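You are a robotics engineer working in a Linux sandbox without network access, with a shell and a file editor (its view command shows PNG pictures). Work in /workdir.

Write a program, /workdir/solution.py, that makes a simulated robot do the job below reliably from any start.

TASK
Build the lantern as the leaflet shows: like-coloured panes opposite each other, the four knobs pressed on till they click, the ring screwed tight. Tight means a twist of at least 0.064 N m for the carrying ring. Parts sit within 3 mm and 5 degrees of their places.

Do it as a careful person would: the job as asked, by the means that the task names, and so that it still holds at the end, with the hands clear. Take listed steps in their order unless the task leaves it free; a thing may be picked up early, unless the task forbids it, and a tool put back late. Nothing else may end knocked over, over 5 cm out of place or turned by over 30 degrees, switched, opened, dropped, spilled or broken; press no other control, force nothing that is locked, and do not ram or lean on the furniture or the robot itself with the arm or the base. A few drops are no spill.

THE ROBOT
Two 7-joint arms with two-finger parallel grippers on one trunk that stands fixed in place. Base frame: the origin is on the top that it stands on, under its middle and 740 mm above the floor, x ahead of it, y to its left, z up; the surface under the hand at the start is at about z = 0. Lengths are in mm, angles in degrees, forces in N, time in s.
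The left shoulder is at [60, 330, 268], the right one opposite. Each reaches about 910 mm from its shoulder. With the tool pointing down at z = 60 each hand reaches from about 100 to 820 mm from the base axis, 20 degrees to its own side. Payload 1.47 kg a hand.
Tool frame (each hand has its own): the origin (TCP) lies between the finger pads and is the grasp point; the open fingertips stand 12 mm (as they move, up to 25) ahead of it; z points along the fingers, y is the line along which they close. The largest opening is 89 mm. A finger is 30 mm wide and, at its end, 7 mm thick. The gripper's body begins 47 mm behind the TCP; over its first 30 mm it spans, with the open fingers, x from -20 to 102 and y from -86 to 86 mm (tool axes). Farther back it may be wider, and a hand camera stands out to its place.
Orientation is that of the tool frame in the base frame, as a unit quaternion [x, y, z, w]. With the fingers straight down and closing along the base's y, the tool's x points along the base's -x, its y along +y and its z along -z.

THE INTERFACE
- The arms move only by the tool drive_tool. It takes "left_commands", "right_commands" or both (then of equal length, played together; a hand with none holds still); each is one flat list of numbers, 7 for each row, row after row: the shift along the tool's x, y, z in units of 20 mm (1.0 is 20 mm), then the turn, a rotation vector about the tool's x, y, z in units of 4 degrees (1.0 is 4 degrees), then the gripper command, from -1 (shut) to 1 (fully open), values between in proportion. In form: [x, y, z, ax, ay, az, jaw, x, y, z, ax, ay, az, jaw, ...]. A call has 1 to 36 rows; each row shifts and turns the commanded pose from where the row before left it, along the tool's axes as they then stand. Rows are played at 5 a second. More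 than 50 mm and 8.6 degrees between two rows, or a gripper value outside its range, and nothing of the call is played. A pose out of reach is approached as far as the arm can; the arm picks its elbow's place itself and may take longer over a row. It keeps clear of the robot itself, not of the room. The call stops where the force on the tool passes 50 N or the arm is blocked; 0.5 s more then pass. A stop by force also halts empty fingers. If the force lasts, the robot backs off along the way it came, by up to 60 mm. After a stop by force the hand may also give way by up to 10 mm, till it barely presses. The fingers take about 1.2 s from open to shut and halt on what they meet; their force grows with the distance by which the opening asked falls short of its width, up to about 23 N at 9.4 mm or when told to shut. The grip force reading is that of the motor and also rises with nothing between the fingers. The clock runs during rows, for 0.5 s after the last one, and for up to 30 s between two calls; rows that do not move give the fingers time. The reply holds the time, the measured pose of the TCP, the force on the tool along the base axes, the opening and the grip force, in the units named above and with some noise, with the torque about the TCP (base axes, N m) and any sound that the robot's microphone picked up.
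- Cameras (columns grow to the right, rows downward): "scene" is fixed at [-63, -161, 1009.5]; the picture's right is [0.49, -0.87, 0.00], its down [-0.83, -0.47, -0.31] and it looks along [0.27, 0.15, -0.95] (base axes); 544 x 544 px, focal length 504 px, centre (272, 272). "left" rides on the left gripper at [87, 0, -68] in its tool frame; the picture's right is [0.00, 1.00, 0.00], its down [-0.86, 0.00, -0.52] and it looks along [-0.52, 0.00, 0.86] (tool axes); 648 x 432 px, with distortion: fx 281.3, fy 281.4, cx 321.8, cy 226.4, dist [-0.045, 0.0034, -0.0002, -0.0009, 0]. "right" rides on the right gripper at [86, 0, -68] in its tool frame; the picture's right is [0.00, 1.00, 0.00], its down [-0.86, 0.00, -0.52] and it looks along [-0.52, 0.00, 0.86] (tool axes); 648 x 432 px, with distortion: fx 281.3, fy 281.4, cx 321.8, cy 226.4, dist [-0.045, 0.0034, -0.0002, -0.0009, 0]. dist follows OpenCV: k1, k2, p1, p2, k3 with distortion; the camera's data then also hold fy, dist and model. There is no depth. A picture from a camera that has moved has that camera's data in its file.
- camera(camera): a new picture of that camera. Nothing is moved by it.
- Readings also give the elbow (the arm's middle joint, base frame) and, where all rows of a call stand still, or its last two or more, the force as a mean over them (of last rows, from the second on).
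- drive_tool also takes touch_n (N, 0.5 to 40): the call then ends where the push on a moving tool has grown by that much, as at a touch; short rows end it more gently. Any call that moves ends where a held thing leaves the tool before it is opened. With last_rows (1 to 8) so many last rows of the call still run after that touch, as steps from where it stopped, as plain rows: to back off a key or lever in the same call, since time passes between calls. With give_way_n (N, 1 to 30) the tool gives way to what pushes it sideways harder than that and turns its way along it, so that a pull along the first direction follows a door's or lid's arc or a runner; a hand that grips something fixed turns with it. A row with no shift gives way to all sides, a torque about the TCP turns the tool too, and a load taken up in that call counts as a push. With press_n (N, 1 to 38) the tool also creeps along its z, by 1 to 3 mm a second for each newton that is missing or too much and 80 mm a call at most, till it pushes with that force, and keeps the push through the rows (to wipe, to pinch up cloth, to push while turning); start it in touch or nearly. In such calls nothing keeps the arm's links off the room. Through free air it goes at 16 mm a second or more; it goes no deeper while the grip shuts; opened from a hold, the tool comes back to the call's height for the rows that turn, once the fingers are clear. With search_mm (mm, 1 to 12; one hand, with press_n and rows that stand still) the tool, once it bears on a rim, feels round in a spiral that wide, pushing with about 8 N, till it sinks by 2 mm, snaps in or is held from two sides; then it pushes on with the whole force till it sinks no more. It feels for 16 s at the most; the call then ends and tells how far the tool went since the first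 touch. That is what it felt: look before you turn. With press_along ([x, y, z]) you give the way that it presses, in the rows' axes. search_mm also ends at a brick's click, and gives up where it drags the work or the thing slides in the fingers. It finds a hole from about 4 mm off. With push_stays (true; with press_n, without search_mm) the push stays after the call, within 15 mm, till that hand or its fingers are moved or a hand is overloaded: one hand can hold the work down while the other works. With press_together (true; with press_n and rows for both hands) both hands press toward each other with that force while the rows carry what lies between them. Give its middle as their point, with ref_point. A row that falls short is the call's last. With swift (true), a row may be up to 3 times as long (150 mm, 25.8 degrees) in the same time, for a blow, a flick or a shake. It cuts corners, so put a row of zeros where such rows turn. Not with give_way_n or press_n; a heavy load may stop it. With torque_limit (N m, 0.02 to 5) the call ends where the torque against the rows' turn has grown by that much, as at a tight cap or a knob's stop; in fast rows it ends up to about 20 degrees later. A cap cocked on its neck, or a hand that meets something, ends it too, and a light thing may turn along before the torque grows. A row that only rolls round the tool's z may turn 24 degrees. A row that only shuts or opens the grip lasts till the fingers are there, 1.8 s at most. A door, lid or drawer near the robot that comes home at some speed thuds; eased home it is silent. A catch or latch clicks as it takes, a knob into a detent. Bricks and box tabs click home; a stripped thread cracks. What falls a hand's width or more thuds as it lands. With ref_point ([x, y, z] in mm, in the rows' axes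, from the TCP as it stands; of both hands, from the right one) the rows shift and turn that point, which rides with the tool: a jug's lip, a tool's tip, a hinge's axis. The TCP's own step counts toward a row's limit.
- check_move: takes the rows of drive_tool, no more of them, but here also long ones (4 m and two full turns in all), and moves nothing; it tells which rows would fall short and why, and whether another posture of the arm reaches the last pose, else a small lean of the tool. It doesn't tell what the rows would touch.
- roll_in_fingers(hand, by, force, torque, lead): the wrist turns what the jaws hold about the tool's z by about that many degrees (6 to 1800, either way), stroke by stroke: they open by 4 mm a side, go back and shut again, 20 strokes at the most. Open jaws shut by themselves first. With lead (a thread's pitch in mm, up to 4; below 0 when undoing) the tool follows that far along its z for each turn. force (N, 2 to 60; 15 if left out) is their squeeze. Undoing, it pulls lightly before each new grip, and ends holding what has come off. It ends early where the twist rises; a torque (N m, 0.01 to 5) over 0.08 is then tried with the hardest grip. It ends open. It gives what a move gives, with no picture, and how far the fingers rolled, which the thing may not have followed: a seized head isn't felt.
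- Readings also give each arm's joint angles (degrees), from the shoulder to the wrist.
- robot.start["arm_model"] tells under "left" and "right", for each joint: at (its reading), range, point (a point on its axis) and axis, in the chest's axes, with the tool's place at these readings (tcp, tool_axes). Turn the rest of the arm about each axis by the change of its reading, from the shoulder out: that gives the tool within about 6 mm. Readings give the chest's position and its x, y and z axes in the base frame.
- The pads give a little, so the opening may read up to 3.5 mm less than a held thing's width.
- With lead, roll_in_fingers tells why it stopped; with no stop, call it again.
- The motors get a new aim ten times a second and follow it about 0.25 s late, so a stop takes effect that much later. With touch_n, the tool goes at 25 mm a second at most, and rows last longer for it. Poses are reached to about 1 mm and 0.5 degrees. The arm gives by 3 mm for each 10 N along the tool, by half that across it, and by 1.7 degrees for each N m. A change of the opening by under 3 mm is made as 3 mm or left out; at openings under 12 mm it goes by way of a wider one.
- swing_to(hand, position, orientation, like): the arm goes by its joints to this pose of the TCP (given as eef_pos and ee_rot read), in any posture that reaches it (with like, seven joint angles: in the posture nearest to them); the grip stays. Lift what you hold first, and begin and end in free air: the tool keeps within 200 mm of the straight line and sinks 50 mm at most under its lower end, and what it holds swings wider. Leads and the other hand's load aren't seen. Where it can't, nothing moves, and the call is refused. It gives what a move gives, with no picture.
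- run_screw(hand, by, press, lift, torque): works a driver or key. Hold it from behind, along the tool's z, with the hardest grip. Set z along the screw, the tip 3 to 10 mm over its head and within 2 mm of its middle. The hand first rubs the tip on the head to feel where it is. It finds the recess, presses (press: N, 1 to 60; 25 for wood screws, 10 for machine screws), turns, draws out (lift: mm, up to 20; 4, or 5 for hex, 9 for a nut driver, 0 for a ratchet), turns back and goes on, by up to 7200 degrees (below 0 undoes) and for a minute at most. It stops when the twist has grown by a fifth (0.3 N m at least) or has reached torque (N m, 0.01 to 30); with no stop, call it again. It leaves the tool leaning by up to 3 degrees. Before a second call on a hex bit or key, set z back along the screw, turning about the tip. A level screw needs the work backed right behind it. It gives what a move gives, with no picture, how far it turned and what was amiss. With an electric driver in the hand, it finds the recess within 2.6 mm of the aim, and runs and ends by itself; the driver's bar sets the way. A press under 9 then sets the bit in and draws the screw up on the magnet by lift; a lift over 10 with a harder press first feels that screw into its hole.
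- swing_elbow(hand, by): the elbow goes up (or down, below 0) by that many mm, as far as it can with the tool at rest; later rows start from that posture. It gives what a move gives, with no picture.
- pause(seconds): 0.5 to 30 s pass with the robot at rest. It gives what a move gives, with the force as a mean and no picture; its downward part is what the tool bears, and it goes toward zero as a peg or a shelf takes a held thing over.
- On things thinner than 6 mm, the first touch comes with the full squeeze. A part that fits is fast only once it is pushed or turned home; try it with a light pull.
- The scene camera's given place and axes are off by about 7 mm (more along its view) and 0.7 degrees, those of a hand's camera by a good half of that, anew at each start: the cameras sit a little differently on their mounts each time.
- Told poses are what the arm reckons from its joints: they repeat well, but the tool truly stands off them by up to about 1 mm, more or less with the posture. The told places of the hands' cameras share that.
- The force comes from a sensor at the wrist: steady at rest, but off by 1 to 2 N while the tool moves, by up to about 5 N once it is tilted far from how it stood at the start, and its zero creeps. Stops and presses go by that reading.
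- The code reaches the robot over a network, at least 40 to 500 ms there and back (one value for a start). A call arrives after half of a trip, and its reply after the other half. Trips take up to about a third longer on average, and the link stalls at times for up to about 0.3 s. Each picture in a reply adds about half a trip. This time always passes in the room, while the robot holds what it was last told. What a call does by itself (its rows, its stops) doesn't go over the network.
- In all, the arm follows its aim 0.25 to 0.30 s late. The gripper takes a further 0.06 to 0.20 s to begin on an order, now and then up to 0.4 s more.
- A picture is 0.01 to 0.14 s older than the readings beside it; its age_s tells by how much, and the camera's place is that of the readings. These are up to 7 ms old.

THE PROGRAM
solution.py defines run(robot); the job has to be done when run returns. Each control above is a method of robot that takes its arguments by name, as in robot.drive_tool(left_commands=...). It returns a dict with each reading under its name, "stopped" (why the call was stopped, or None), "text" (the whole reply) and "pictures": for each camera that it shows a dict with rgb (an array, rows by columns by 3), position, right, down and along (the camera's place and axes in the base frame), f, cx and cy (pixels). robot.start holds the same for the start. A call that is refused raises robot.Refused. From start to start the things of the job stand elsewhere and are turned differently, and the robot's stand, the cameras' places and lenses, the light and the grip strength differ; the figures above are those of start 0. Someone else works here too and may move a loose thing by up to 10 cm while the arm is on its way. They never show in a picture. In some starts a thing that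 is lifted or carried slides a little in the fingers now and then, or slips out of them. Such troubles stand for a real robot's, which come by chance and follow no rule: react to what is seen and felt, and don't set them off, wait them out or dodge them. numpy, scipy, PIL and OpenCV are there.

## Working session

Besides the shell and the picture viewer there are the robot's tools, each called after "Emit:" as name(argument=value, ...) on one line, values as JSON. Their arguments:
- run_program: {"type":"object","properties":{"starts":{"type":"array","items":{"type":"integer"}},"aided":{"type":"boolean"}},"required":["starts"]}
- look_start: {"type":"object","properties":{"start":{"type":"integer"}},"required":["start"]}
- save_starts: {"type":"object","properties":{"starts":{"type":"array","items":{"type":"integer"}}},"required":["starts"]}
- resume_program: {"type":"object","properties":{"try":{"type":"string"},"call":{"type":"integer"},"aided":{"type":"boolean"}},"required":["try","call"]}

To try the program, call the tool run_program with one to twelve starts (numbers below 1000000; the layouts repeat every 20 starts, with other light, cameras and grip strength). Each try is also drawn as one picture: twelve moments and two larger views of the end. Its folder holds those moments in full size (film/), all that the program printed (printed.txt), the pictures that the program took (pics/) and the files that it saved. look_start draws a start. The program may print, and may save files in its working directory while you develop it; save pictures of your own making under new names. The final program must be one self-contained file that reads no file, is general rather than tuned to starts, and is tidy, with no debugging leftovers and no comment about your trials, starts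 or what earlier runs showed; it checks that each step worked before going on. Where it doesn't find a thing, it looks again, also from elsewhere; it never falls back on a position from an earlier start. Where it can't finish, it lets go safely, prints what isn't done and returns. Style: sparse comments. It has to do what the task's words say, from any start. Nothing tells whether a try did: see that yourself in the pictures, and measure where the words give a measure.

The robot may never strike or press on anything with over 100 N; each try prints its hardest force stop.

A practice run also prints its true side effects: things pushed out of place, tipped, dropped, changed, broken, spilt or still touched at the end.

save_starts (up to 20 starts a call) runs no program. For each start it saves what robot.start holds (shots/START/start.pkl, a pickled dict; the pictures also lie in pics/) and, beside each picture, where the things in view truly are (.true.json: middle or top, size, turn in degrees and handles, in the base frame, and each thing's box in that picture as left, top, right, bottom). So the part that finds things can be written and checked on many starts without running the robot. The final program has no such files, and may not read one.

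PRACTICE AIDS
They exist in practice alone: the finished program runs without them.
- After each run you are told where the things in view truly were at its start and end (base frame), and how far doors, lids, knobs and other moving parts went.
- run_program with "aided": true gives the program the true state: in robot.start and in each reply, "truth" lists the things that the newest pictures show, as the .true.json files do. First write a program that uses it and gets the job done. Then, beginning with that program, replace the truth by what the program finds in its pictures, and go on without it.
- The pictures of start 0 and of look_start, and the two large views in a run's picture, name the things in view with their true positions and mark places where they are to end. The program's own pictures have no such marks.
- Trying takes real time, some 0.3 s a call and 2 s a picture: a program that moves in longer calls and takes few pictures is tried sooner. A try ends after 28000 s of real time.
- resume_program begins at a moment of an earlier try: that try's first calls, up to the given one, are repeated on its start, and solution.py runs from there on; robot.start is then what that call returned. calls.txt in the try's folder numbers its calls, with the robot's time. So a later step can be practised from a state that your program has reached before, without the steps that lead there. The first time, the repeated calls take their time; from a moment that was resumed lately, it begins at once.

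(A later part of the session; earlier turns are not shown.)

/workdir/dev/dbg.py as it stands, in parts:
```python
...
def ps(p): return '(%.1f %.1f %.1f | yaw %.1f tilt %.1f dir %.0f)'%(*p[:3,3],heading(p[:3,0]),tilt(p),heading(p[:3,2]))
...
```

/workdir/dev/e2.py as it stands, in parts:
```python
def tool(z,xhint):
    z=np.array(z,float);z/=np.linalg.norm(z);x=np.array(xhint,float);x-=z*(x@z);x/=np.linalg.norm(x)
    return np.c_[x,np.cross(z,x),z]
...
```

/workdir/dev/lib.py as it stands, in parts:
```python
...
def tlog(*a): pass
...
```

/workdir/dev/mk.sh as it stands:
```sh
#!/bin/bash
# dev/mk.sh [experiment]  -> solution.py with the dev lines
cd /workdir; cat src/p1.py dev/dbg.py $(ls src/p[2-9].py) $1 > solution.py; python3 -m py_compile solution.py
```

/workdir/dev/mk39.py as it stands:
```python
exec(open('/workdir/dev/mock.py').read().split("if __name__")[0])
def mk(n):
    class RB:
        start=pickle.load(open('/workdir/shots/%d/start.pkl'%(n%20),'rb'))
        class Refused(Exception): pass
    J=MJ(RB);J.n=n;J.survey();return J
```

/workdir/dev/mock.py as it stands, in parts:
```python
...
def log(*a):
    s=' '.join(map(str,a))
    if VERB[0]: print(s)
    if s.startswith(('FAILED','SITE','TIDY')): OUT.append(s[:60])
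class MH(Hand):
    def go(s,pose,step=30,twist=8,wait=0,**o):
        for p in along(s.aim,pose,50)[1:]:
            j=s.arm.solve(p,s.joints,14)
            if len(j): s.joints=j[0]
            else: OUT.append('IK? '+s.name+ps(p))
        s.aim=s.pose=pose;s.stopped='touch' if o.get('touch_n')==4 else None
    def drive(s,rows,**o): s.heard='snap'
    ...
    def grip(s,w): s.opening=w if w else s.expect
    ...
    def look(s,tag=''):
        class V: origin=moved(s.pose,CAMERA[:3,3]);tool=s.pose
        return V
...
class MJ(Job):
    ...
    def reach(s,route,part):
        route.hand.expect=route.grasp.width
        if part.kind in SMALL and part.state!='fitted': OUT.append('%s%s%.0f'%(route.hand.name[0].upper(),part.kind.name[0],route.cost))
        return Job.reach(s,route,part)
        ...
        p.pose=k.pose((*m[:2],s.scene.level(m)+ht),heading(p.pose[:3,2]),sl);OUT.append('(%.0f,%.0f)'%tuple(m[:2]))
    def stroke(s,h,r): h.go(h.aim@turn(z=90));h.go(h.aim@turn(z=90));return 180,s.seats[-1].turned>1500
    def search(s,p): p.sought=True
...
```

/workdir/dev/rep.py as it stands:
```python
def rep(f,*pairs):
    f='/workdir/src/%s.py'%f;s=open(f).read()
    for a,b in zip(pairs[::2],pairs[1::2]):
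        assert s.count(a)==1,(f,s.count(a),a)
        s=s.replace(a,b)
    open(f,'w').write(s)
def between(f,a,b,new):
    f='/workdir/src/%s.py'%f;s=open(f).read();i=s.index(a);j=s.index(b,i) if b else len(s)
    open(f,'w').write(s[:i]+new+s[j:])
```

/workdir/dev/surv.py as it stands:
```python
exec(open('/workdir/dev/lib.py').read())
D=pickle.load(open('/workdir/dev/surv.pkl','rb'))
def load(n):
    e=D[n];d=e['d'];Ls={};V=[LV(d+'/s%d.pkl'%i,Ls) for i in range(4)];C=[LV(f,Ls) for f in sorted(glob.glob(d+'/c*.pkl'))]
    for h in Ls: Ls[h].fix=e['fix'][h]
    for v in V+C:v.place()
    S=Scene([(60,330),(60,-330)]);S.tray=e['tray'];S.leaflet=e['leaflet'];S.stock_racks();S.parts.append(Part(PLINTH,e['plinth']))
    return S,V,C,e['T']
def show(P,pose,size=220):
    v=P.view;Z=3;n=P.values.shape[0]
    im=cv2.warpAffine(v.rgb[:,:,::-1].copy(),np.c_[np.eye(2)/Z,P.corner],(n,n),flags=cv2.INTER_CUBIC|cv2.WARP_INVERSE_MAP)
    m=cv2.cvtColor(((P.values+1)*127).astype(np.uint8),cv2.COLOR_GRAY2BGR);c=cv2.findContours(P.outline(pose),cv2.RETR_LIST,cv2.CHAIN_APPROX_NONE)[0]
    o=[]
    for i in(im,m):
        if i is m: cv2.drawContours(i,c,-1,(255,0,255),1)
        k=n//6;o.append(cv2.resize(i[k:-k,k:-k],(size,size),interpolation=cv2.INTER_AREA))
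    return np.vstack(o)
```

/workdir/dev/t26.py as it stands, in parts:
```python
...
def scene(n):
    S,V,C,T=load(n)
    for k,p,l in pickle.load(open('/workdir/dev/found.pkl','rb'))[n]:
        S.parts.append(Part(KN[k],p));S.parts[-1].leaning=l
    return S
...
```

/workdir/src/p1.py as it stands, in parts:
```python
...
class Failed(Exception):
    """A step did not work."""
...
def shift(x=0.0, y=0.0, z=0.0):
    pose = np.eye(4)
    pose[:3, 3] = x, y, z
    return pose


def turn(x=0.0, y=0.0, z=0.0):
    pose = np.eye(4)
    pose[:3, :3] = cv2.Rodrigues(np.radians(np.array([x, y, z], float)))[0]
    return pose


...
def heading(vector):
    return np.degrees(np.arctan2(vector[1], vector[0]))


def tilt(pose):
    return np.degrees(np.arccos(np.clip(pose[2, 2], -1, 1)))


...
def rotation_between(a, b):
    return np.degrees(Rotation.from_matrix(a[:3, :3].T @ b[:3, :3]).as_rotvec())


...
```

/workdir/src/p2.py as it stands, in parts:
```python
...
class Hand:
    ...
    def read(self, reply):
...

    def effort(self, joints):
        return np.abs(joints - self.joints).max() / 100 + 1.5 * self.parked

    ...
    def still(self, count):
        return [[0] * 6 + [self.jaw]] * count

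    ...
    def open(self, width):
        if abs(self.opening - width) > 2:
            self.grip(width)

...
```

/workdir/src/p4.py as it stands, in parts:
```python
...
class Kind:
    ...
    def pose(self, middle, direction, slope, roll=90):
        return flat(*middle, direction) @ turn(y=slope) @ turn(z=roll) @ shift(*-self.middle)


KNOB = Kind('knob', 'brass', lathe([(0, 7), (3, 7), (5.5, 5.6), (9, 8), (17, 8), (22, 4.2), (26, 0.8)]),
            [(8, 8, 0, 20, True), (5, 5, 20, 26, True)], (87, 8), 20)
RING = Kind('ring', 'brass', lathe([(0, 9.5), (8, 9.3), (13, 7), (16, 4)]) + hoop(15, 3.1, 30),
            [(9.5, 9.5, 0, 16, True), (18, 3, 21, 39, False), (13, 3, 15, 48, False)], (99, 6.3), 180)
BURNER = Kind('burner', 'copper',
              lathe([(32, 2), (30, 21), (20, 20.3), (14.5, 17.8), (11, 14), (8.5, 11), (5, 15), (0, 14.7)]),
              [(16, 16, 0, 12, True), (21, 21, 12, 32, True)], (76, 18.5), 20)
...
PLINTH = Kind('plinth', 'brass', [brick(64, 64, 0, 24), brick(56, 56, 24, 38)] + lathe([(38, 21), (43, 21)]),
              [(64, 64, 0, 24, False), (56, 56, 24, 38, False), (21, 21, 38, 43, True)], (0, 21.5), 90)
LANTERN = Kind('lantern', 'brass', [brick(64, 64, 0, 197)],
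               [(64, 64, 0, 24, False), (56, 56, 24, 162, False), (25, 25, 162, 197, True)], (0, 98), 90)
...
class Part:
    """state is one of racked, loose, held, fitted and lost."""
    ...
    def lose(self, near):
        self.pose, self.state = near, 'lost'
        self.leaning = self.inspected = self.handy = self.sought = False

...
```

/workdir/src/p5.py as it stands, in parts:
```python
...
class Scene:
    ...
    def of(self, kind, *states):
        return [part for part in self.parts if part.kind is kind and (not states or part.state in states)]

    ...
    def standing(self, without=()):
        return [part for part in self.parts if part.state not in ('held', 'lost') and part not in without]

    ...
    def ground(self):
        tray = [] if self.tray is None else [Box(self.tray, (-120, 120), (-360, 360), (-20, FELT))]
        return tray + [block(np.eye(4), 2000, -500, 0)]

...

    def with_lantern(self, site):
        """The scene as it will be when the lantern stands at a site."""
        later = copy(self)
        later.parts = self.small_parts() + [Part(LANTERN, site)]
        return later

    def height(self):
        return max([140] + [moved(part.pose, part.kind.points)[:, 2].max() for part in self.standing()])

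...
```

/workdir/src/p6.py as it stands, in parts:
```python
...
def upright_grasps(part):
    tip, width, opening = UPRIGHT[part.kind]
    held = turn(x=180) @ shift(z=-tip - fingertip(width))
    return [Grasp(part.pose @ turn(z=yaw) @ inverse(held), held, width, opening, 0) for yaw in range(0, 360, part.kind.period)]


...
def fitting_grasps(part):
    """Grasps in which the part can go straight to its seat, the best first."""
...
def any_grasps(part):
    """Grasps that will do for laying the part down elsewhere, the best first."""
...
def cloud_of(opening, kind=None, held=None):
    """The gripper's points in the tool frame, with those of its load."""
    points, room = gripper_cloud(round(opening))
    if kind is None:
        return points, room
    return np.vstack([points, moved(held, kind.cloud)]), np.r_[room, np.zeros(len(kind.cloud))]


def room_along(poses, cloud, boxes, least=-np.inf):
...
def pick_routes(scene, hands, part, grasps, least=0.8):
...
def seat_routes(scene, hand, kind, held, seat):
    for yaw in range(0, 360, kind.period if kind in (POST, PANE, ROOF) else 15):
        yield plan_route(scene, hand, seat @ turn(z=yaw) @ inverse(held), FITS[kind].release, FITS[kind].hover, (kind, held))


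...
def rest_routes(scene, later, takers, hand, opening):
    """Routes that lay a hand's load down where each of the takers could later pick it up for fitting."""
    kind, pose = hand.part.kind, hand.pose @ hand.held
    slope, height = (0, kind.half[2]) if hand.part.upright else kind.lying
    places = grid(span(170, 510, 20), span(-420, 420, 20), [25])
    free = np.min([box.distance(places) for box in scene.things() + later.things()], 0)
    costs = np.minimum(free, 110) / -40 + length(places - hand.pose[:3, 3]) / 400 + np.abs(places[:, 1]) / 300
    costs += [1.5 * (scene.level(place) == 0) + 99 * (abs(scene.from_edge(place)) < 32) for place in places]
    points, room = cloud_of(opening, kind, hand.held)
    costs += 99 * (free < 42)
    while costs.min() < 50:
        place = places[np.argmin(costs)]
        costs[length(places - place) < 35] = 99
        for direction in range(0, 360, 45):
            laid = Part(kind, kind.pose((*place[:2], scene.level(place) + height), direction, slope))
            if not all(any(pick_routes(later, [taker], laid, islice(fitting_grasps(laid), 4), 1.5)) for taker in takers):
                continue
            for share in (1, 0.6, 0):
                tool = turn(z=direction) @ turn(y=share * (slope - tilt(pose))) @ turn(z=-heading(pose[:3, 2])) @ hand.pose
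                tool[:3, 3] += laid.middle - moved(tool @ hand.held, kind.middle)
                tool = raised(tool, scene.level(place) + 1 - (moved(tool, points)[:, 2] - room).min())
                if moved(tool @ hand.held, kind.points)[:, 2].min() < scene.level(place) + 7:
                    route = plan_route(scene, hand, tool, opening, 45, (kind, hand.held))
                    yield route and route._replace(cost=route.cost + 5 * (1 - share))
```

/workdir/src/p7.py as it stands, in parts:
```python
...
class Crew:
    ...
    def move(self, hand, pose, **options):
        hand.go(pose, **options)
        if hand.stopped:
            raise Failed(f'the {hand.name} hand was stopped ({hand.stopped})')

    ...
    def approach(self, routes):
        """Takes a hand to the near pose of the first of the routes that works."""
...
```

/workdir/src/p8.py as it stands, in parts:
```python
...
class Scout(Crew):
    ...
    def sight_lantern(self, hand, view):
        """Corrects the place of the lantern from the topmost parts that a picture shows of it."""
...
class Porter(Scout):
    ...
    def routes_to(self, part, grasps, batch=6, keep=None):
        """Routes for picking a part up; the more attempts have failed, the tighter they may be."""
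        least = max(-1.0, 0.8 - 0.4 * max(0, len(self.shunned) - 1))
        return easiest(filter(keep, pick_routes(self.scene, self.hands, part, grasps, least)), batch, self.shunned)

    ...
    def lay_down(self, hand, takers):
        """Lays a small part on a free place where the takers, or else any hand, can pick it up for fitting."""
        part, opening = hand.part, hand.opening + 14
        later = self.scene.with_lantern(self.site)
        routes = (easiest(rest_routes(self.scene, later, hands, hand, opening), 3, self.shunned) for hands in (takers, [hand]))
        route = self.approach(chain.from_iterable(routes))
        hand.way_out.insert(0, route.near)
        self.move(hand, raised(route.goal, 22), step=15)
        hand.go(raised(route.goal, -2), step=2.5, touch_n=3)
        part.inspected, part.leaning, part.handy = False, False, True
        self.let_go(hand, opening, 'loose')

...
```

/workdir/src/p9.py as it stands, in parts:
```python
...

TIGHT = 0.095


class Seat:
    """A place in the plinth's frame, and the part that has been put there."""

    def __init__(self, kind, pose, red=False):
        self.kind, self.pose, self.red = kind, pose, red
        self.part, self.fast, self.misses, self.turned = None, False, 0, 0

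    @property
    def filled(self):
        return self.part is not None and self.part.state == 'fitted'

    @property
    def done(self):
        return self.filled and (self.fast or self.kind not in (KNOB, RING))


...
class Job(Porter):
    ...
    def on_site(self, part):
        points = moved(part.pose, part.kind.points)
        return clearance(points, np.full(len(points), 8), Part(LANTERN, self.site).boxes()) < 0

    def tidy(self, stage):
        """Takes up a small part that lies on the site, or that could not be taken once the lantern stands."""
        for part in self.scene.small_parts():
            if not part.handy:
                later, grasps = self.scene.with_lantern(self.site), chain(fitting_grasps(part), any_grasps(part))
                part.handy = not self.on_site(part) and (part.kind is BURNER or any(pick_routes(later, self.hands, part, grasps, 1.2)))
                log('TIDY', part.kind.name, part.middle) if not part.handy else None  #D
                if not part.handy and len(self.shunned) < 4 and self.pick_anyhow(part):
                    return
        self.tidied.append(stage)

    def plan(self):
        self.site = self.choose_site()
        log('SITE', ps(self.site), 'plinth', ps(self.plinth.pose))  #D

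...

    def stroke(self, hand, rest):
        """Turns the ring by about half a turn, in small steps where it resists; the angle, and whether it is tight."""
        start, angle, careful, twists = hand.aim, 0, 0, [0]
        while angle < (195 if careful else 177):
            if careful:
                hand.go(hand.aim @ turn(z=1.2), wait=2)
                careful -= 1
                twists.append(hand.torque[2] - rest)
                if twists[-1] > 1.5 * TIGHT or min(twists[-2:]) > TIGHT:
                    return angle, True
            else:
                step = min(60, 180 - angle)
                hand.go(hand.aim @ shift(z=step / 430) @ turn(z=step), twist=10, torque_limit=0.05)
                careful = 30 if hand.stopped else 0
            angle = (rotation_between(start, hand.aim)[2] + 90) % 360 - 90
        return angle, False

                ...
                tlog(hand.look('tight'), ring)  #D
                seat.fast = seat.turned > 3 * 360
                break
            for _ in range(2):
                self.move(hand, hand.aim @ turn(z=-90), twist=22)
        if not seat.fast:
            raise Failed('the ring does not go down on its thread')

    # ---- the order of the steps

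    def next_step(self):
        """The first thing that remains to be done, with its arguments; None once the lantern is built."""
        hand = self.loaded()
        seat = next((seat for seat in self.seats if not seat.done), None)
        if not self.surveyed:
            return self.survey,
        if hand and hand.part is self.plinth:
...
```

```bash
cd /workdir && pkill -f mock.py; cat > dev/t40.py <<'E'
exec(open('/workdir/dev/mk39.py').read())
J=mk(35);J.plan();S=J.scene;J.plinth.pose=J.site;J.plinth.state='fitted'
for h in J.hands: print(h.arm.limits.tolist(), h.arm.axes[6]@h.arm.tool[:3,2])
m=Part(RING,RING.pose((300,200,18.3),0,99));print([round(room_along([g.tool],cloud_of(g.width),S.ground()),2) for g in fitting_grasps(m)])
m=Part(KNOB,KNOB.pose((300,200,20),0,87));print([round(room_along([g.tool],cloud_of(g.width),S.ground()),2) for g in fitting_grasps(m)])
m=Part(BURNER,BURNER.pose((300,200,30.5),0,76));print([round(room_along([g.tool],cloud_of(g.width),S.ground()),2) for g in fitting_grasps(m)])
print(ps(S.tray),ps(J.site))
for g in fitting_grasps(m):
    print(round(tilt(g.held)),[[round(heading(r.goal[:3,2])) for r in seat_routes(S,h,BURNER,g.held,J.site@J.seats[0].pose) if r] for h in J.hands])
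E
OMP_NUM_THREADS=1 python3 dev/t40.py
```

```text
[[-175.0, 175.0], [-116.0, 118.0], [-175.0, 175.0], [-3.0, 181.0], [-175.0, 175.0], [-95.0, 178.0], [-175.0, 175.0]] -1.0000000000000002
[[-175.0, 175.0], [-116.0, 118.0], [-175.0, 175.0], [-3.0, 181.0], [-175.0, 175.0], [-95.0, 178.0], [-175.0, 175.0]] 0.9999999999833431
[np.float64(1.15), np.float64(1.15)]
[np.float64(2.2), np.float64(2.2)]
[np.float64(5.13), np.float64(0.34), np.float64(0.33), np.float64(7.97), np.float64(2.66), np.float64(2.66), np.float64(3.61), np.float64(-0.52), np.float64(-0.52), np.float64(11.67), np.float64(6.18), np.float64(6.18)]
(282.0 -2.7 -0.0 | yaw -0.0 tilt 0.0 dir -123) (282.0 -22.7 12.0 | yaw -0.0 tilt 0.0 dir -123)
134 [[-90, -75, -60, -45, -30, -15, 0, 15, 30, 45, 60, 75, 90, 105, 120, 135, 150, 165, 180, -165, -150, -135, -120, -105], [-90, -75, -60, -45, -30, -15, 0, 15, 30, 45, 60, 75, 90, 105, 120, 135, 150, 165, 180, -165, -150, -135, -120, -105]]
133 [[-74, -59, -44, -29, -14, 1, 16, 31, 46, 61, 76, 91, 106, 121, 136, 151, 166, -179, -164, -149, -134, -119, -104, -89], [-74, -59, -44, -29, -14, 1, 16, 31, 46, 61, 76, 91, 106, 121, 136, 151, 166, -179, -164, -149, -134, -119, -104, -89]]
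133 [[-107, -92, -77, -62, -47, -32, -17, -2, 13, 28, 43, 58, 73, 88, 103, 118, 133, 148, 163, 178, -167, -152, -137, -122], [-107, -92, -77, -62, -47, -32, -17, -2, 13, 28, 43, 58, 73, 88, 103, 118, 133, 148, 163, 178, -167, -152, -137, -122]]
119 [[-90, -75, -60, -45, -30, 45, 60, 135, 150, 165, 180, -165, -150, -135, -120], [-90, -75, -60, -45, 15, 30, 45, 60, 135, 150, 165, 180, -165, -150, -135, -120]]
118 [[-76, -61, -46, -31, 44, 59, 134, 149, 164, 179, -166, -151, -136, -121, -91], [-76, -61, -46, 14, 29, 44, 59, 134, 149, 164, 179, -166, -151, -136, -121, -91]]
118 [[-89, -74, -59, -44, -29, 61, 136, 151, 166, -179, -164, -149, -134, -119], [-89, -74, -59, -44, 16, 31, 46, 61, 136, 151, 166, -179, -164, -149, -134, -119]]
146 [[-90, -75, -60, -45, -30, -15, 0, 15, 30, 45, 60, 75, 90, 105, 120, 135, 150, 165, 180, -165, -150, -135, -120, -105], [-90, -75, -60, -45, -30, -15, 0, 15, 30, 60, 75, 90, 105, 120, 135, 150, 165, 180, -165, -150, -135, -120, -105]]
144 [[-54, -39, -24, -9, 6, 21, 36, 51, 66, 81, 96, 111, 126, 141, 156, 171, -174, -159, -144, -129, -114, -99, -84], [-69, -54, -39, -24, -9, 6, 21, 36, 51, 81, 96, 111, 126, 141, 156, 171, -174, -159, -144, -129, -114, -99, -84]]
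144 [[-111, -96, -81, -51, -36, -21, -6, 9, 24, 39, 54, 69, 84, 99, 114, 129, 144, 159, 174, -171, -156, -141, -126], [-111, -96, -81, -66, -51, -36, -21, -6, 9, 24, 39, 54, 69, 84, 99, 114, 129, 144, 159, 174, -171, -156, -141, -126]]
104 [[-90, -75, -45, -30, 150, 165, -165, -150, -135], [-90, -75, -60, 150, 165, -165, -150, -135]]
104 [[-78, -63, -48, -33, 147, 162, -168, -153, -138, -93], [-78, 27, 147, 162, -168, -153, -138, -93]]
104 [[-87, -72, 153, 168, -162, -147, -132], [-87, -72, -57, 18, 153, 168, -162, -147, -132]]
```

```bash
cd /workdir && python3 - <<'E'
exec(open('/workdir/dev/rep.py').read())
between('p5',"    def with_lantern(","    def height(",'''    def later(self, kind, site):
        """The scene as it will be when a small part's turn has come and the lantern stands at a site."""
        later = copy(self)
        if kind is BURNER:
            later.parts = self.standing(self.of(PLINTH)) + [Part(PLINTH, site)]
        else:
            later.parts = self.of(KNOB, 'loose') + self.of(RING, 'loose') + [Part(LANTERN, site)]
        return later

''')
rep('p6',"islice(fitting_grasps(laid), 4), 1.5))","islice(fitting_grasps(laid), 4), 1.1))")
rep('p8',"self.scene.with_lantern(self.site)","self.scene.later(part.kind, self.site)")
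rep('p2',"""    def effort(self, joints):""","""    @property
    def roll(self):
        \"\"\"The last joint's angle, counted about the tool's z.\"\"\"
        return self.joints[6] * np.sign(self.arm.axes[6] @ self.arm.tool[:3, 2])

    def effort(self, joints):""")
rep('p9',"""                later, grasps = self.scene.with_lantern(self.site), chain(fitting_grasps(part), any_grasps(part))
                part.handy = not self.on_site(part) and (part.kind is BURNER or any(pick_routes(later, self.hands, part, grasps, 1.2)))
""","""                later, grasps = self.scene.later(part.kind, self.site), chain(fitting_grasps(part), any_grasps(part))
                part.handy = not self.on_site(part) and any(pick_routes(later, self.hands, part, grasps, 1.1))
""")
between('p9',"    def stroke(self","    # ---- the order",'''    def stroke(self, hand, rest, most):
        """Turns the ring, in small steps where it resists; gives the angle and whether it is tight."""
        start, angle, careful, twists = hand.aim, 0, 0, [0]
        while angle < (most + 20 if careful else most - 3):
            if careful:
                hand.go(hand.aim @ turn(z=1.2), wait=2)
                careful -= 1
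                twists.append(hand.torque[2] - rest)
                if twists[-1] > 1.5 * TIGHT or min(twists[-2:]) > TIGHT:
                    return angle, True
            else:
                step = min(60, most - angle)
                hand.go(hand.aim @ shift(z=PITCH * step / 400) @ turn(z=step), twist=10, torque_limit=0.05)
                careful = 30 if hand.stopped else 0
            angle = (rotation_between(start, hand.aim)[2] + 90) % 360 - 90
        return angle, False

    def screw(self, seat):
        """Turns the ring down by its hoop, stroke by stroke, until it is tight."""
        ring = seat.part
        route = self.approach(self.routes_to(ring, [grasp._replace(opening=46) for grasp in upright_grasps(ring)], 4))
        hand = route.hand
        view = hand.look('ring')
        self.sight_lantern(hand, view)
        tlog(view, ring)  #D
        self.reach(route, ring)
        for _ in range(20):
            if hand.roll > 60:
                for _ in range(2):
                    self.move(hand, hand.aim @ turn(z=-90), twist=22)
            hand.drive(hand.still(3))
            rest = hand.torque[2]
            hand.grip(0)
            if hand.opening < 3:
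                hand.grip(46)
                ring.lose(ring.pose)
                raise Failed('the ring is not on its thread')
            angle, tight = self.stroke(hand, rest, min(180, 95 - hand.roll))
            seat.turned += angle
            ring.pose = ring.pose @ shift(z=-PITCH * angle / 360) @ turn(z=-angle)
            hand.grip(46)
            log('  turned %.0f' % seat.turned, tight, 'roll %.0f' % hand.roll)  #D
            if tight:
                tlog(hand.look('tight'), ring)  #D
                seat.fast = seat.turned > 3 * 360
                break
        if not seat.fast:
            raise Failed('the ring does not go down on its thread')

''')
rep('p9',"TIGHT = 0.095\n","PITCH = 1\nTIGHT = 0.095\n")
E
sed -i 's/def stroke(s,h,r): h.go(h.aim@turn(z=90));h.go(h.aim@turn(z=90));return 180,/def stroke(s,h,r,m): h.go(h.aim@turn(z=m\/2));h.go(h.aim@turn(z=m\/2));return m,/' dev/mock.py
export OMP_NUM_THREADS=1 OPENBLAS_NUM_THREADS=1; (python3 dev/mock.py 20 23 32 26 28 29 21 22 24 > /tmp/m1.txt 2>&1 &) ; timeout 575 python3 dev/mock.py 34 35 36 38 39 30 31 > /tmp/m2.txt 2>&1; cat /tmp/m1.txt /tmp/m2.txt | sed -E 's/ \| yaw[^)]*\) plinth \([0-9.]*//' | cut -c1-300
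```

```text
20 OK 101s swings 64 SITE (289.5 57.3 12.0 Lb7 (210,200) Rb1 > Lk6 (210,220) Rk1 > Rk5 (210,220) Lk10 > Lk4 (210,220) Rk1 > Lk17 (250,240) Lk13 > Lr10 (230,220) Rr1 > IK? right(289.5 57.3 302.7 | yaw -117.0 tilt 180.0 dir -27) IK? right(289.5 57.3 302.7 | yaw -135.0 tilt 180.0 dir -45) IK? right(289
23 OK 269s swings 44 SITE (330.3 55.2 12.0 TIDY knob [193.2  145.99   8.  ] TIDY knob [193.2  145.99   8.  ] Lb1 > TIDY knob [193.2  145.99   8.  ] TIDY knob [193.2  145.99   8.  ] Lk4 > Rk15 (290,220) Rk1 > Rk4 (290,220) Rk1 > Rk11 (250,220) Lk12 > Rr12 (290,220) Rr1 > IK? right(330.3 55.2 302.7 | 
32 OK 74s swings 33 SITE (290.1 86.2 12.0 Lb2 > Rk3 > Rk8 > Rk13 (170,-80) Rk2 > Rk0 (410,180) Lk1 > Lr5 (510,-100) Lr2 >
26 OK 125s swings 37 SITE (291.2 126.4 12.0 Rb0 > Lk2 > Lk8 > Lk1 (290,-0) Lk2 > Lk11 (250,-0) Lk1 > Lr16 (290,-0) Lr2 >
34 OK 122s swings 51 SITE (260.9 34.3 12.0 Rb1 > Rk0 > Rk8 (210,-100) Rk2 > Lk4 (230,-100) Lk1 > Lk23 (250,160) Lk7 > Rr18 (230,-100) Lr2 >
35 OK 72s swings 53 SITE (282.0 -22.7 12.0 | yaw -0.0 tilt 0.0 dir -123) plinth  Lb2 (290,100) Rb3 > Rk2 > Rk10 (210,120) Rk1 > Rk11 (210,120) Rk1 > Lk1 (210,120) Rk3 > Rr5 (250,120) Rr1 >
36 OK 114s swings 63 SITE (308.4 51.0 12.0 TIDY ring [337.75  58.85  18.3 ] Lr0 (370,180) Rb3 > Rk17 (210,200) Rk1 > Rk18 (210,200) Lk13 > Lk19 (210,200) Rk1 > Rk8 (210,200) Lk12 > Lr2 >
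38 OK 80s swings 48 SITE (301.8 115.9 12.0 Rb8 (350,-20) Rb1 > Lk2 > Lk2 > Lk4 (250,-20) Lk1 > Lk2 > Lr8 (330,-20) Rr6 > IK? right(301.8 115.9 302.7 | yaw -116.9 tilt 180.0 dir -27) IK? right(301.8 115.9 302.7 | yaw -134.9 tilt 180.0 dir -45) IK? right(301.8 115.9 285.2 | yaw -134.9 tilt 180.0 dir -
39 OK 128s swings 48 SITE (301.4 155.9 12.0 Rb1 (250,20) Rb1 > Rk2 > Rk1 > Rk25 (290,20) Rk0 > Lk5 (250,20) Lk2 > Lr5 (290,20) Lr6 >
```

```bash
cd /workdir && pkill -f mock.py; python3 - <<'E'
exec(open('/workdir/dev/rep.py').read())
rep('p9',"""        hand = route.hand
        view = hand.look('ring')
""","""        hand, ring.pose = route.hand, route.grasp.tool @ route.grasp.held
        view = hand.look('ring')
""")
E
OMP_NUM_THREADS=1 python3 dev/mock.py 38 | cut -c1-300; bash dev/mk.sh; python3 -m pyflakes solution.py 2>&1 | head
```

```text
38 OK 58s swings 48 SITE (301.8 115.9 12.0 | yaw 90.1 tilt 0.0 dir 87) plinth (3 Rb8 (350,-20) Rb1 > Lk2 > Lk2 > Lk4 (250,-20) Lk1 > Lk2 > Lr8 (330,-20) Rr6 >
python3.13: No module named pyflakes
```

Emit:
run_program(starts=[60,61,62,63,64,65,66,67,68,69,70,71], aided=true)

```text
start 60: the simulator could not run this start; take another

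start 61: the simulator could not run this start; take another

start 62: the simulator could not run this start; take another

start 63: the simulator could not run this start; take another

start 64: the simulator could not run this start; take another

start 65: the program ran to its end; ended at 809 s after 562 calls; force stops 0; side effects: none; picture: runs/018_start65/film.png
truly, at the start (base frame, mm): lantern plinth middle [238.0, -8.0, 34.0], turned -89.0 degrees; copper oil burner middle [421.0, 190.0, 19.0], turned -82.0 degrees; grooved post middle [340.0, 315.0, 78.0], turned -89.0 degrees; red jali pane middle [323.0, -169.0, 63.0], turned 1.0 degrees; grooved post middle [342.0, 265.0, 78.0], turned -89.0 degrees; green jali pane middle [325.0, -269.0, 63.0], turned 1.0 degrees; grooved post middle [343.0, 215.0, 78.0], turned -89.0 degrees; red jali pane middle [324.0, -219.0, 63.0], turned 1.0 degrees; grooved post middle [344.0, 165.0, 78.0], turned -89.0 degrees; green jali pane middle [326.0, -319.0, 63.0], turned 1.0 degrees; domed lantern roof middle [222.0, 242.0, 53.0], turned -89.0 degrees; acorn knob middle [184.0, -99.0, 20.0], turned 117.0 degrees; acorn knob middle [218.0, 96.0, 20.0], turned -102.0 degrees; acorn knob middle [249.0, -141.0, 20.0], turned 119.0 degrees; acorn knob middle [267.0, -355.0, 20.0], turned -136.0 degrees; carrying ring middle [282.0, 118.0, 18.0], turned 133.0 degrees
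truly, at the end (base frame, mm): lantern plinth middle [320.0, -16.0, 34.0], turned -89.0 degrees; copper oil burner middle [320.0, -15.0, 66.0], turned -46.0 degrees; grooved post middle [277.0, -59.0, 96.0], turned -179.0 degrees; red jali pane middle [321.0, -58.0, 97.0], turned 1.0 degrees; grooved post middle [364.0, -58.0, 96.0], turned -89.0 degrees; green jali pane middle [277.0, -16.0, 97.0], turned 91.0 degrees; grooved post middle [276.0, 27.0, 96.0], turned -89.0 degrees; red jali pane middle [320.0, 28.0, 97.0], turned 1.0 degrees; grooved post middle [362.0, 28.0, 96.0], turned -89.0 degrees; green jali pane middle [363.0, -14.0, 97.0], turned 91.0 degrees; domed lantern roof middle [224.0, 243.0, 53.0], turned -89.0 degrees; acorn knob middle [184.0, -99.0, 20.0], turned 117.0 degrees; acorn knob middle [218.0, 96.0, 20.0], turned -102.0 degrees; acorn knob middle [249.0, -141.0, 20.0], turned 119.0 degrees; acorn knob middle [267.0, -355.0, 20.0], turned -136.0 degrees; carrying ring middle [282.0, 118.0, 18.0], turned 133.0 degrees
Not done: roof, knob, ring (no hand can get there).

start 66: the simulator could not run this start; take another

start 67: the program ran to its end; ended at 1284 s after 701 calls; force stops 0; side effects: ln ring is still touched; picture: runs/018_start67/film.png
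truly, at the start (base frame, mm): lantern plinth middle [241.0, 86.0, 34.0], turned 36.0 degrees; copper oil burner middle [488.0, 229.0, 19.0], turned 50.0 degrees; grooved post middle [415.0, 405.0, 78.0], turned -91.0 degrees; red jali pane middle [373.0, -77.0, 63.0], turned -1.0 degrees; grooved post middle [414.0, 355.0, 78.0], turned -91.0 degrees; green jali pane middle [371.0, -177.0, 63.0], turned -1.0 degrees; grooved post middle [413.0, 305.0, 78.0], turned -91.0 degrees; red jali pane middle [372.0, -127.0, 63.0], turned -1.0 degrees; grooved post middle [411.0, 255.0, 78.0], turned -91.0 degrees; green jali pane middle [370.0, -227.0, 63.0], turned -1.0 degrees; domed lantern roof middle [293.0, 338.0, 53.0], turned -91.0 degrees; acorn knob middle [268.0, -127.0, 20.0], turned -157.0 degrees; acorn knob middle [408.0, -265.0, 20.0], turned -141.0 degrees; acorn knob middle [193.0, -186.0, 8.0], turned 111.0 degrees; acorn knob middle [476.0, -226.0, 8.0], turned -12.0 degrees; carrying ring middle [400.0, 188.0, 18.0], turned 17.0 degrees
truly, at the end (base frame, mm): lantern plinth middle [296.0, 29.0, 34.0], turned -1.0 degrees; grooved post middle [252.0, -13.0, 96.0], turned 179.0 degrees; red jali pane middle [295.0, -14.0, 97.0], turned -1.0 degrees; grooved post middle [254.0, 73.0, 96.0], turned 179.0 degrees; grooved post middle [338.0, -15.0, 96.0], turned -91.0 degrees; green jali pane middle [252.0, 30.0, 97.0], turned 89.0 degrees; domed lantern roof middle [296.0, 29.0, 178.0], turned -91.0 degrees; acorn knob middle [252.0, -13.0, 161.0], turned -103.0 degrees; acorn knob middle [254.0, 73.0, 161.0], turned 84.0 degrees; acorn knob middle [338.0, -15.0, 161.0], turned -170.0 degrees; acorn knob middle [340.0, 71.0, 161.0], turned 175.0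 degrees; carrying ring middle [296.0, 29.0, 262.0], turned -107.0 degrees; lantern set board middle [337.0, 87.0, 16.0], turned -91.0 degrees; jali lantern leaflet middle [644.0, 32.0, 133.0], turned -91.0 degrees
Not done: ring (no hand can get there).

start 68: the program ran to its end; ended at 1127 s after 521 calls; force stops 0; side effects: ln knob1 is still touched; picture: runs/018_start68/film.png
truly, at the start (base frame, mm): lantern plinth middle [221.0, -78.0, 34.0], turned -55.0 degrees; copper oil burner middle [421.0, 44.0, 19.0], turned -67.0 degrees; grooved post middle [342.0, 268.0, 78.0], turned -89.0 degrees; red jali pane middle [322.0, -216.0, 63.0], turned 1.0 degrees; grooved post middle [343.0, 218.0, 78.0], turned -89.0 degrees; green jali pane middle [324.0, -316.0, 63.0], turned 1.0 degrees; grooved post middle [344.0, 168.0, 78.0], turned -89.0 degrees; red jali pane middle [323.0, -266.0, 63.0], turned 1.0 degrees; grooved post middle [345.0, 118.0, 78.0], turned -89.0 degrees; green jali pane middle [325.0, -366.0, 63.0], turned 1.0 degrees; domed lantern roof middle [224.0, 196.0, 53.0], turned -89.0 degrees; acorn knob middle [184.0, -237.0, 20.0], turned 35.0 degrees; acorn knob middle [204.0, -293.0, 20.0], turned 76.0 degrees; acorn knob middle [255.0, -209.0, 20.0], turned -76.0 degrees; acorn knob middle [362.0, -402.0, 20.0], turned 139.0 degrees; carrying ring middle [404.0, -76.0, 13.0], turned 108.0 degrees
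truly, at the end (base frame, mm): lantern plinth middle [280.0, -63.0, 34.0], turned -89.0 degrees; grooved post middle [238.0, -107.0, 96.0], turned -89.0 degrees; green jali pane middle [281.0, -106.0, 97.0], turned 1.0 degrees; grooved post middle [322.0, -19.0, 96.0], turned -89.0 degrees; acorn knob middle [184.0, -236.0, 20.0], turned 35.0 degrees; acorn knob middle [497.0, -58.0, 426.0], turned -156.0 degrees; acorn knob middle [362.0, -402.0, 20.0], turned 140.0 degrees; carrying ring middle [404.0, -76.0, 13.0], turned 108.0 degrees; jali lantern leaflet middle [596.0, -52.0, 133.0], turned -92.0 degrees
Not done: knob, ring (no hand can get there).

start 69: the program ran to its end; ended at 909 s after 597 calls; force stops 0; side effects: none; picture: runs/018_start69/film.png
truly, at the start (base frame, mm): lantern plinth middle [238.0, 41.0, 34.0], turned -88.0 degrees; copper oil burner middle [391.0, -67.0, 28.0], turned -38.0 degrees; grooved post middle [338.0, 364.0, 78.0], turned -88.0 degrees; red jali pane middle [323.0, -120.0, 63.0], turned 2.0 degrees; grooved post middle [340.0, 314.0, 78.0], turned -88.0 degrees; green jali pane middle [326.0, -220.0, 63.0], turned 2.0 degrees; grooved post middle [341.0, 264.0, 78.0], turned -88.0 degrees; red jali pane middle [325.0, -170.0, 63.0], turned 2.0 degrees; grooved post middle [343.0, 214.0, 78.0], turned -88.0 degrees; green jali pane middle [328.0, -270.0, 63.0], turned 2.0 degrees; domed lantern roof middle [220.0, 290.0, 53.0], turned -88.0 degrees; acorn knob middle [219.0, 137.0, 20.0], turned 124.0 degrees; acorn knob middle [189.0, -70.0, 20.0], turned 173.0 degrees; acorn knob middle [257.0, -111.0, 20.0], turned 168.0 degrees; acorn knob middle [154.0, -241.0, 9.0], turned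 -171.0 degrees; carrying ring middle [364.0, 68.0, 18.0], turned 56.0 degrees
truly, at the end (base frame, mm): lantern plinth middle [257.0, 43.0, 34.0], turned -87.0 degrees; copper oil burner middle [256.0, 42.0, 66.0], turned 50.0 degrees; grooved post middle [212.0, 83.0, 96.0], turned -177.0 degrees; red jali pane middle [214.0, 40.0, 97.0], turned -86.0 degrees; grooved post middle [217.0, -2.0, 96.0], turned -176.0 degrees; green jali pane middle [255.0, 86.0, 97.0], turned 3.0 degrees; grooved post middle [298.0, 87.0, 96.0], turned -87.0 degrees; red jali pane middle [300.0, 45.0, 97.0], turned 93.0 degrees; grooved post middle [303.0, 2.0, 96.0], turned -88.0 degrees; green jali pane middle [260.0, 0.0, 97.0], turned 3.0 degrees; domed lantern roof middle [221.0, 291.0, 53.0], turned -88.0 degrees; acorn knob middle [220.0, 137.0, 20.0], turned 123.0 degrees; acorn knob middle [189.0, -71.0, 20.0], turned 173.0 degrees; acorn knob middle [257.0, -111.0, 20.0], turned 168.0 degrees; acorn knob middle [153.0, -241.0, 9.0], turned -174.0 degrees; carrying ring middle [364.0, 69.0, 18.0], turned 56.0 degrees
Not done: roof, knob, ring (no hand can get there).

start 70: the program ran to its end; ended at 869 s after 437 calls; force stops 0; side effects: none; picture: runs/018_start70/film.png
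truly, at the start (base frame, mm): lantern plinth middle [196.0, 47.0, 32.0], turned -13.0 degrees; copper oil burner middle [355.0, 123.0, 28.0], turned -112.0 degrees; grooved post middle [401.0, 416.0, 78.0], turned -90.0 degrees; red jali pane middle [371.0, -67.0, 63.0], turned 0.0 degrees; grooved post middle [401.0, 366.0, 78.0], turned -90.0 degrees; green jali pane middle [371.0, -167.0, 63.0], turned 0.0 degrees; grooved post middle [401.0, 316.0, 78.0], turned -90.0 degrees; red jali pane middle [371.0, -117.0, 63.0], turned 0.0 degrees; grooved post middle [401.0, 266.0, 78.0], turned -90.0 degrees; green jali pane middle [371.0, -217.0, 63.0], turned 0.0 degrees; domed lantern roof middle [281.0, 346.0, 53.0], turned -90.0 degrees; acorn knob middle [279.0, -98.0, 20.0], turned -39.0 degrees; acorn knob middle [231.0, -98.0, 20.0], turned 178.0 degrees; acorn knob middle [192.0, -123.0, 8.0], turned 61.0 degrees; acorn knob middle [271.0, -130.0, 20.0], turned 115.0 degrees; carrying ring middle [343.0, 217.0, 18.0], turned -62.0 degrees
truly, at the end (base frame, mm): lantern plinth middle [174.0, 52.0, 30.0], turned -16.0 degrees; copper oil burner middle [409.0, 161.0, 28.0], turned 57.0 degrees; grooved post middle [401.0, 416.0, 78.0], turned -90.0 degrees; red jali pane middle [371.0, -67.0, 63.0], turned 0.0 degrees; grooved post middle [401.0, 366.0, 78.0], turned -90.0 degrees; green jali pane middle [371.0, -167.0, 63.0], turned 0.0 degrees; grooved post middle [401.0, 316.0, 78.0], turned -90.0 degrees; red jali pane middle [371.0, -117.0, 63.0], turned 0.0 degrees; grooved post middle [401.0, 266.0, 78.0], turned -90.0 degrees; green jali pane middle [371.0, -217.0, 63.0], turned 0.0 degrees; domed lantern roof middle [281.0, 346.0, 53.0],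 turned -90.0 degrees; acorn knob middle [279.0, -98.0, 20.0], turned -39.0 degrees; acorn knob middle [231.0, -98.0, 20.0], turned 179.0 degrees; acorn knob middle [192.0, -123.0, 8.0], turned 61.0 degrees; acorn knob middle [271.0, -130.0, 20.0], turned 115.0 degrees; carrying ring middle [343.0, 217.0, 18.0], turned -62.0 degrees
Not done: burner, post, pane, roof, knob, ring (the plinth slipped).

start 71: the simulator could not run this start; take another
```

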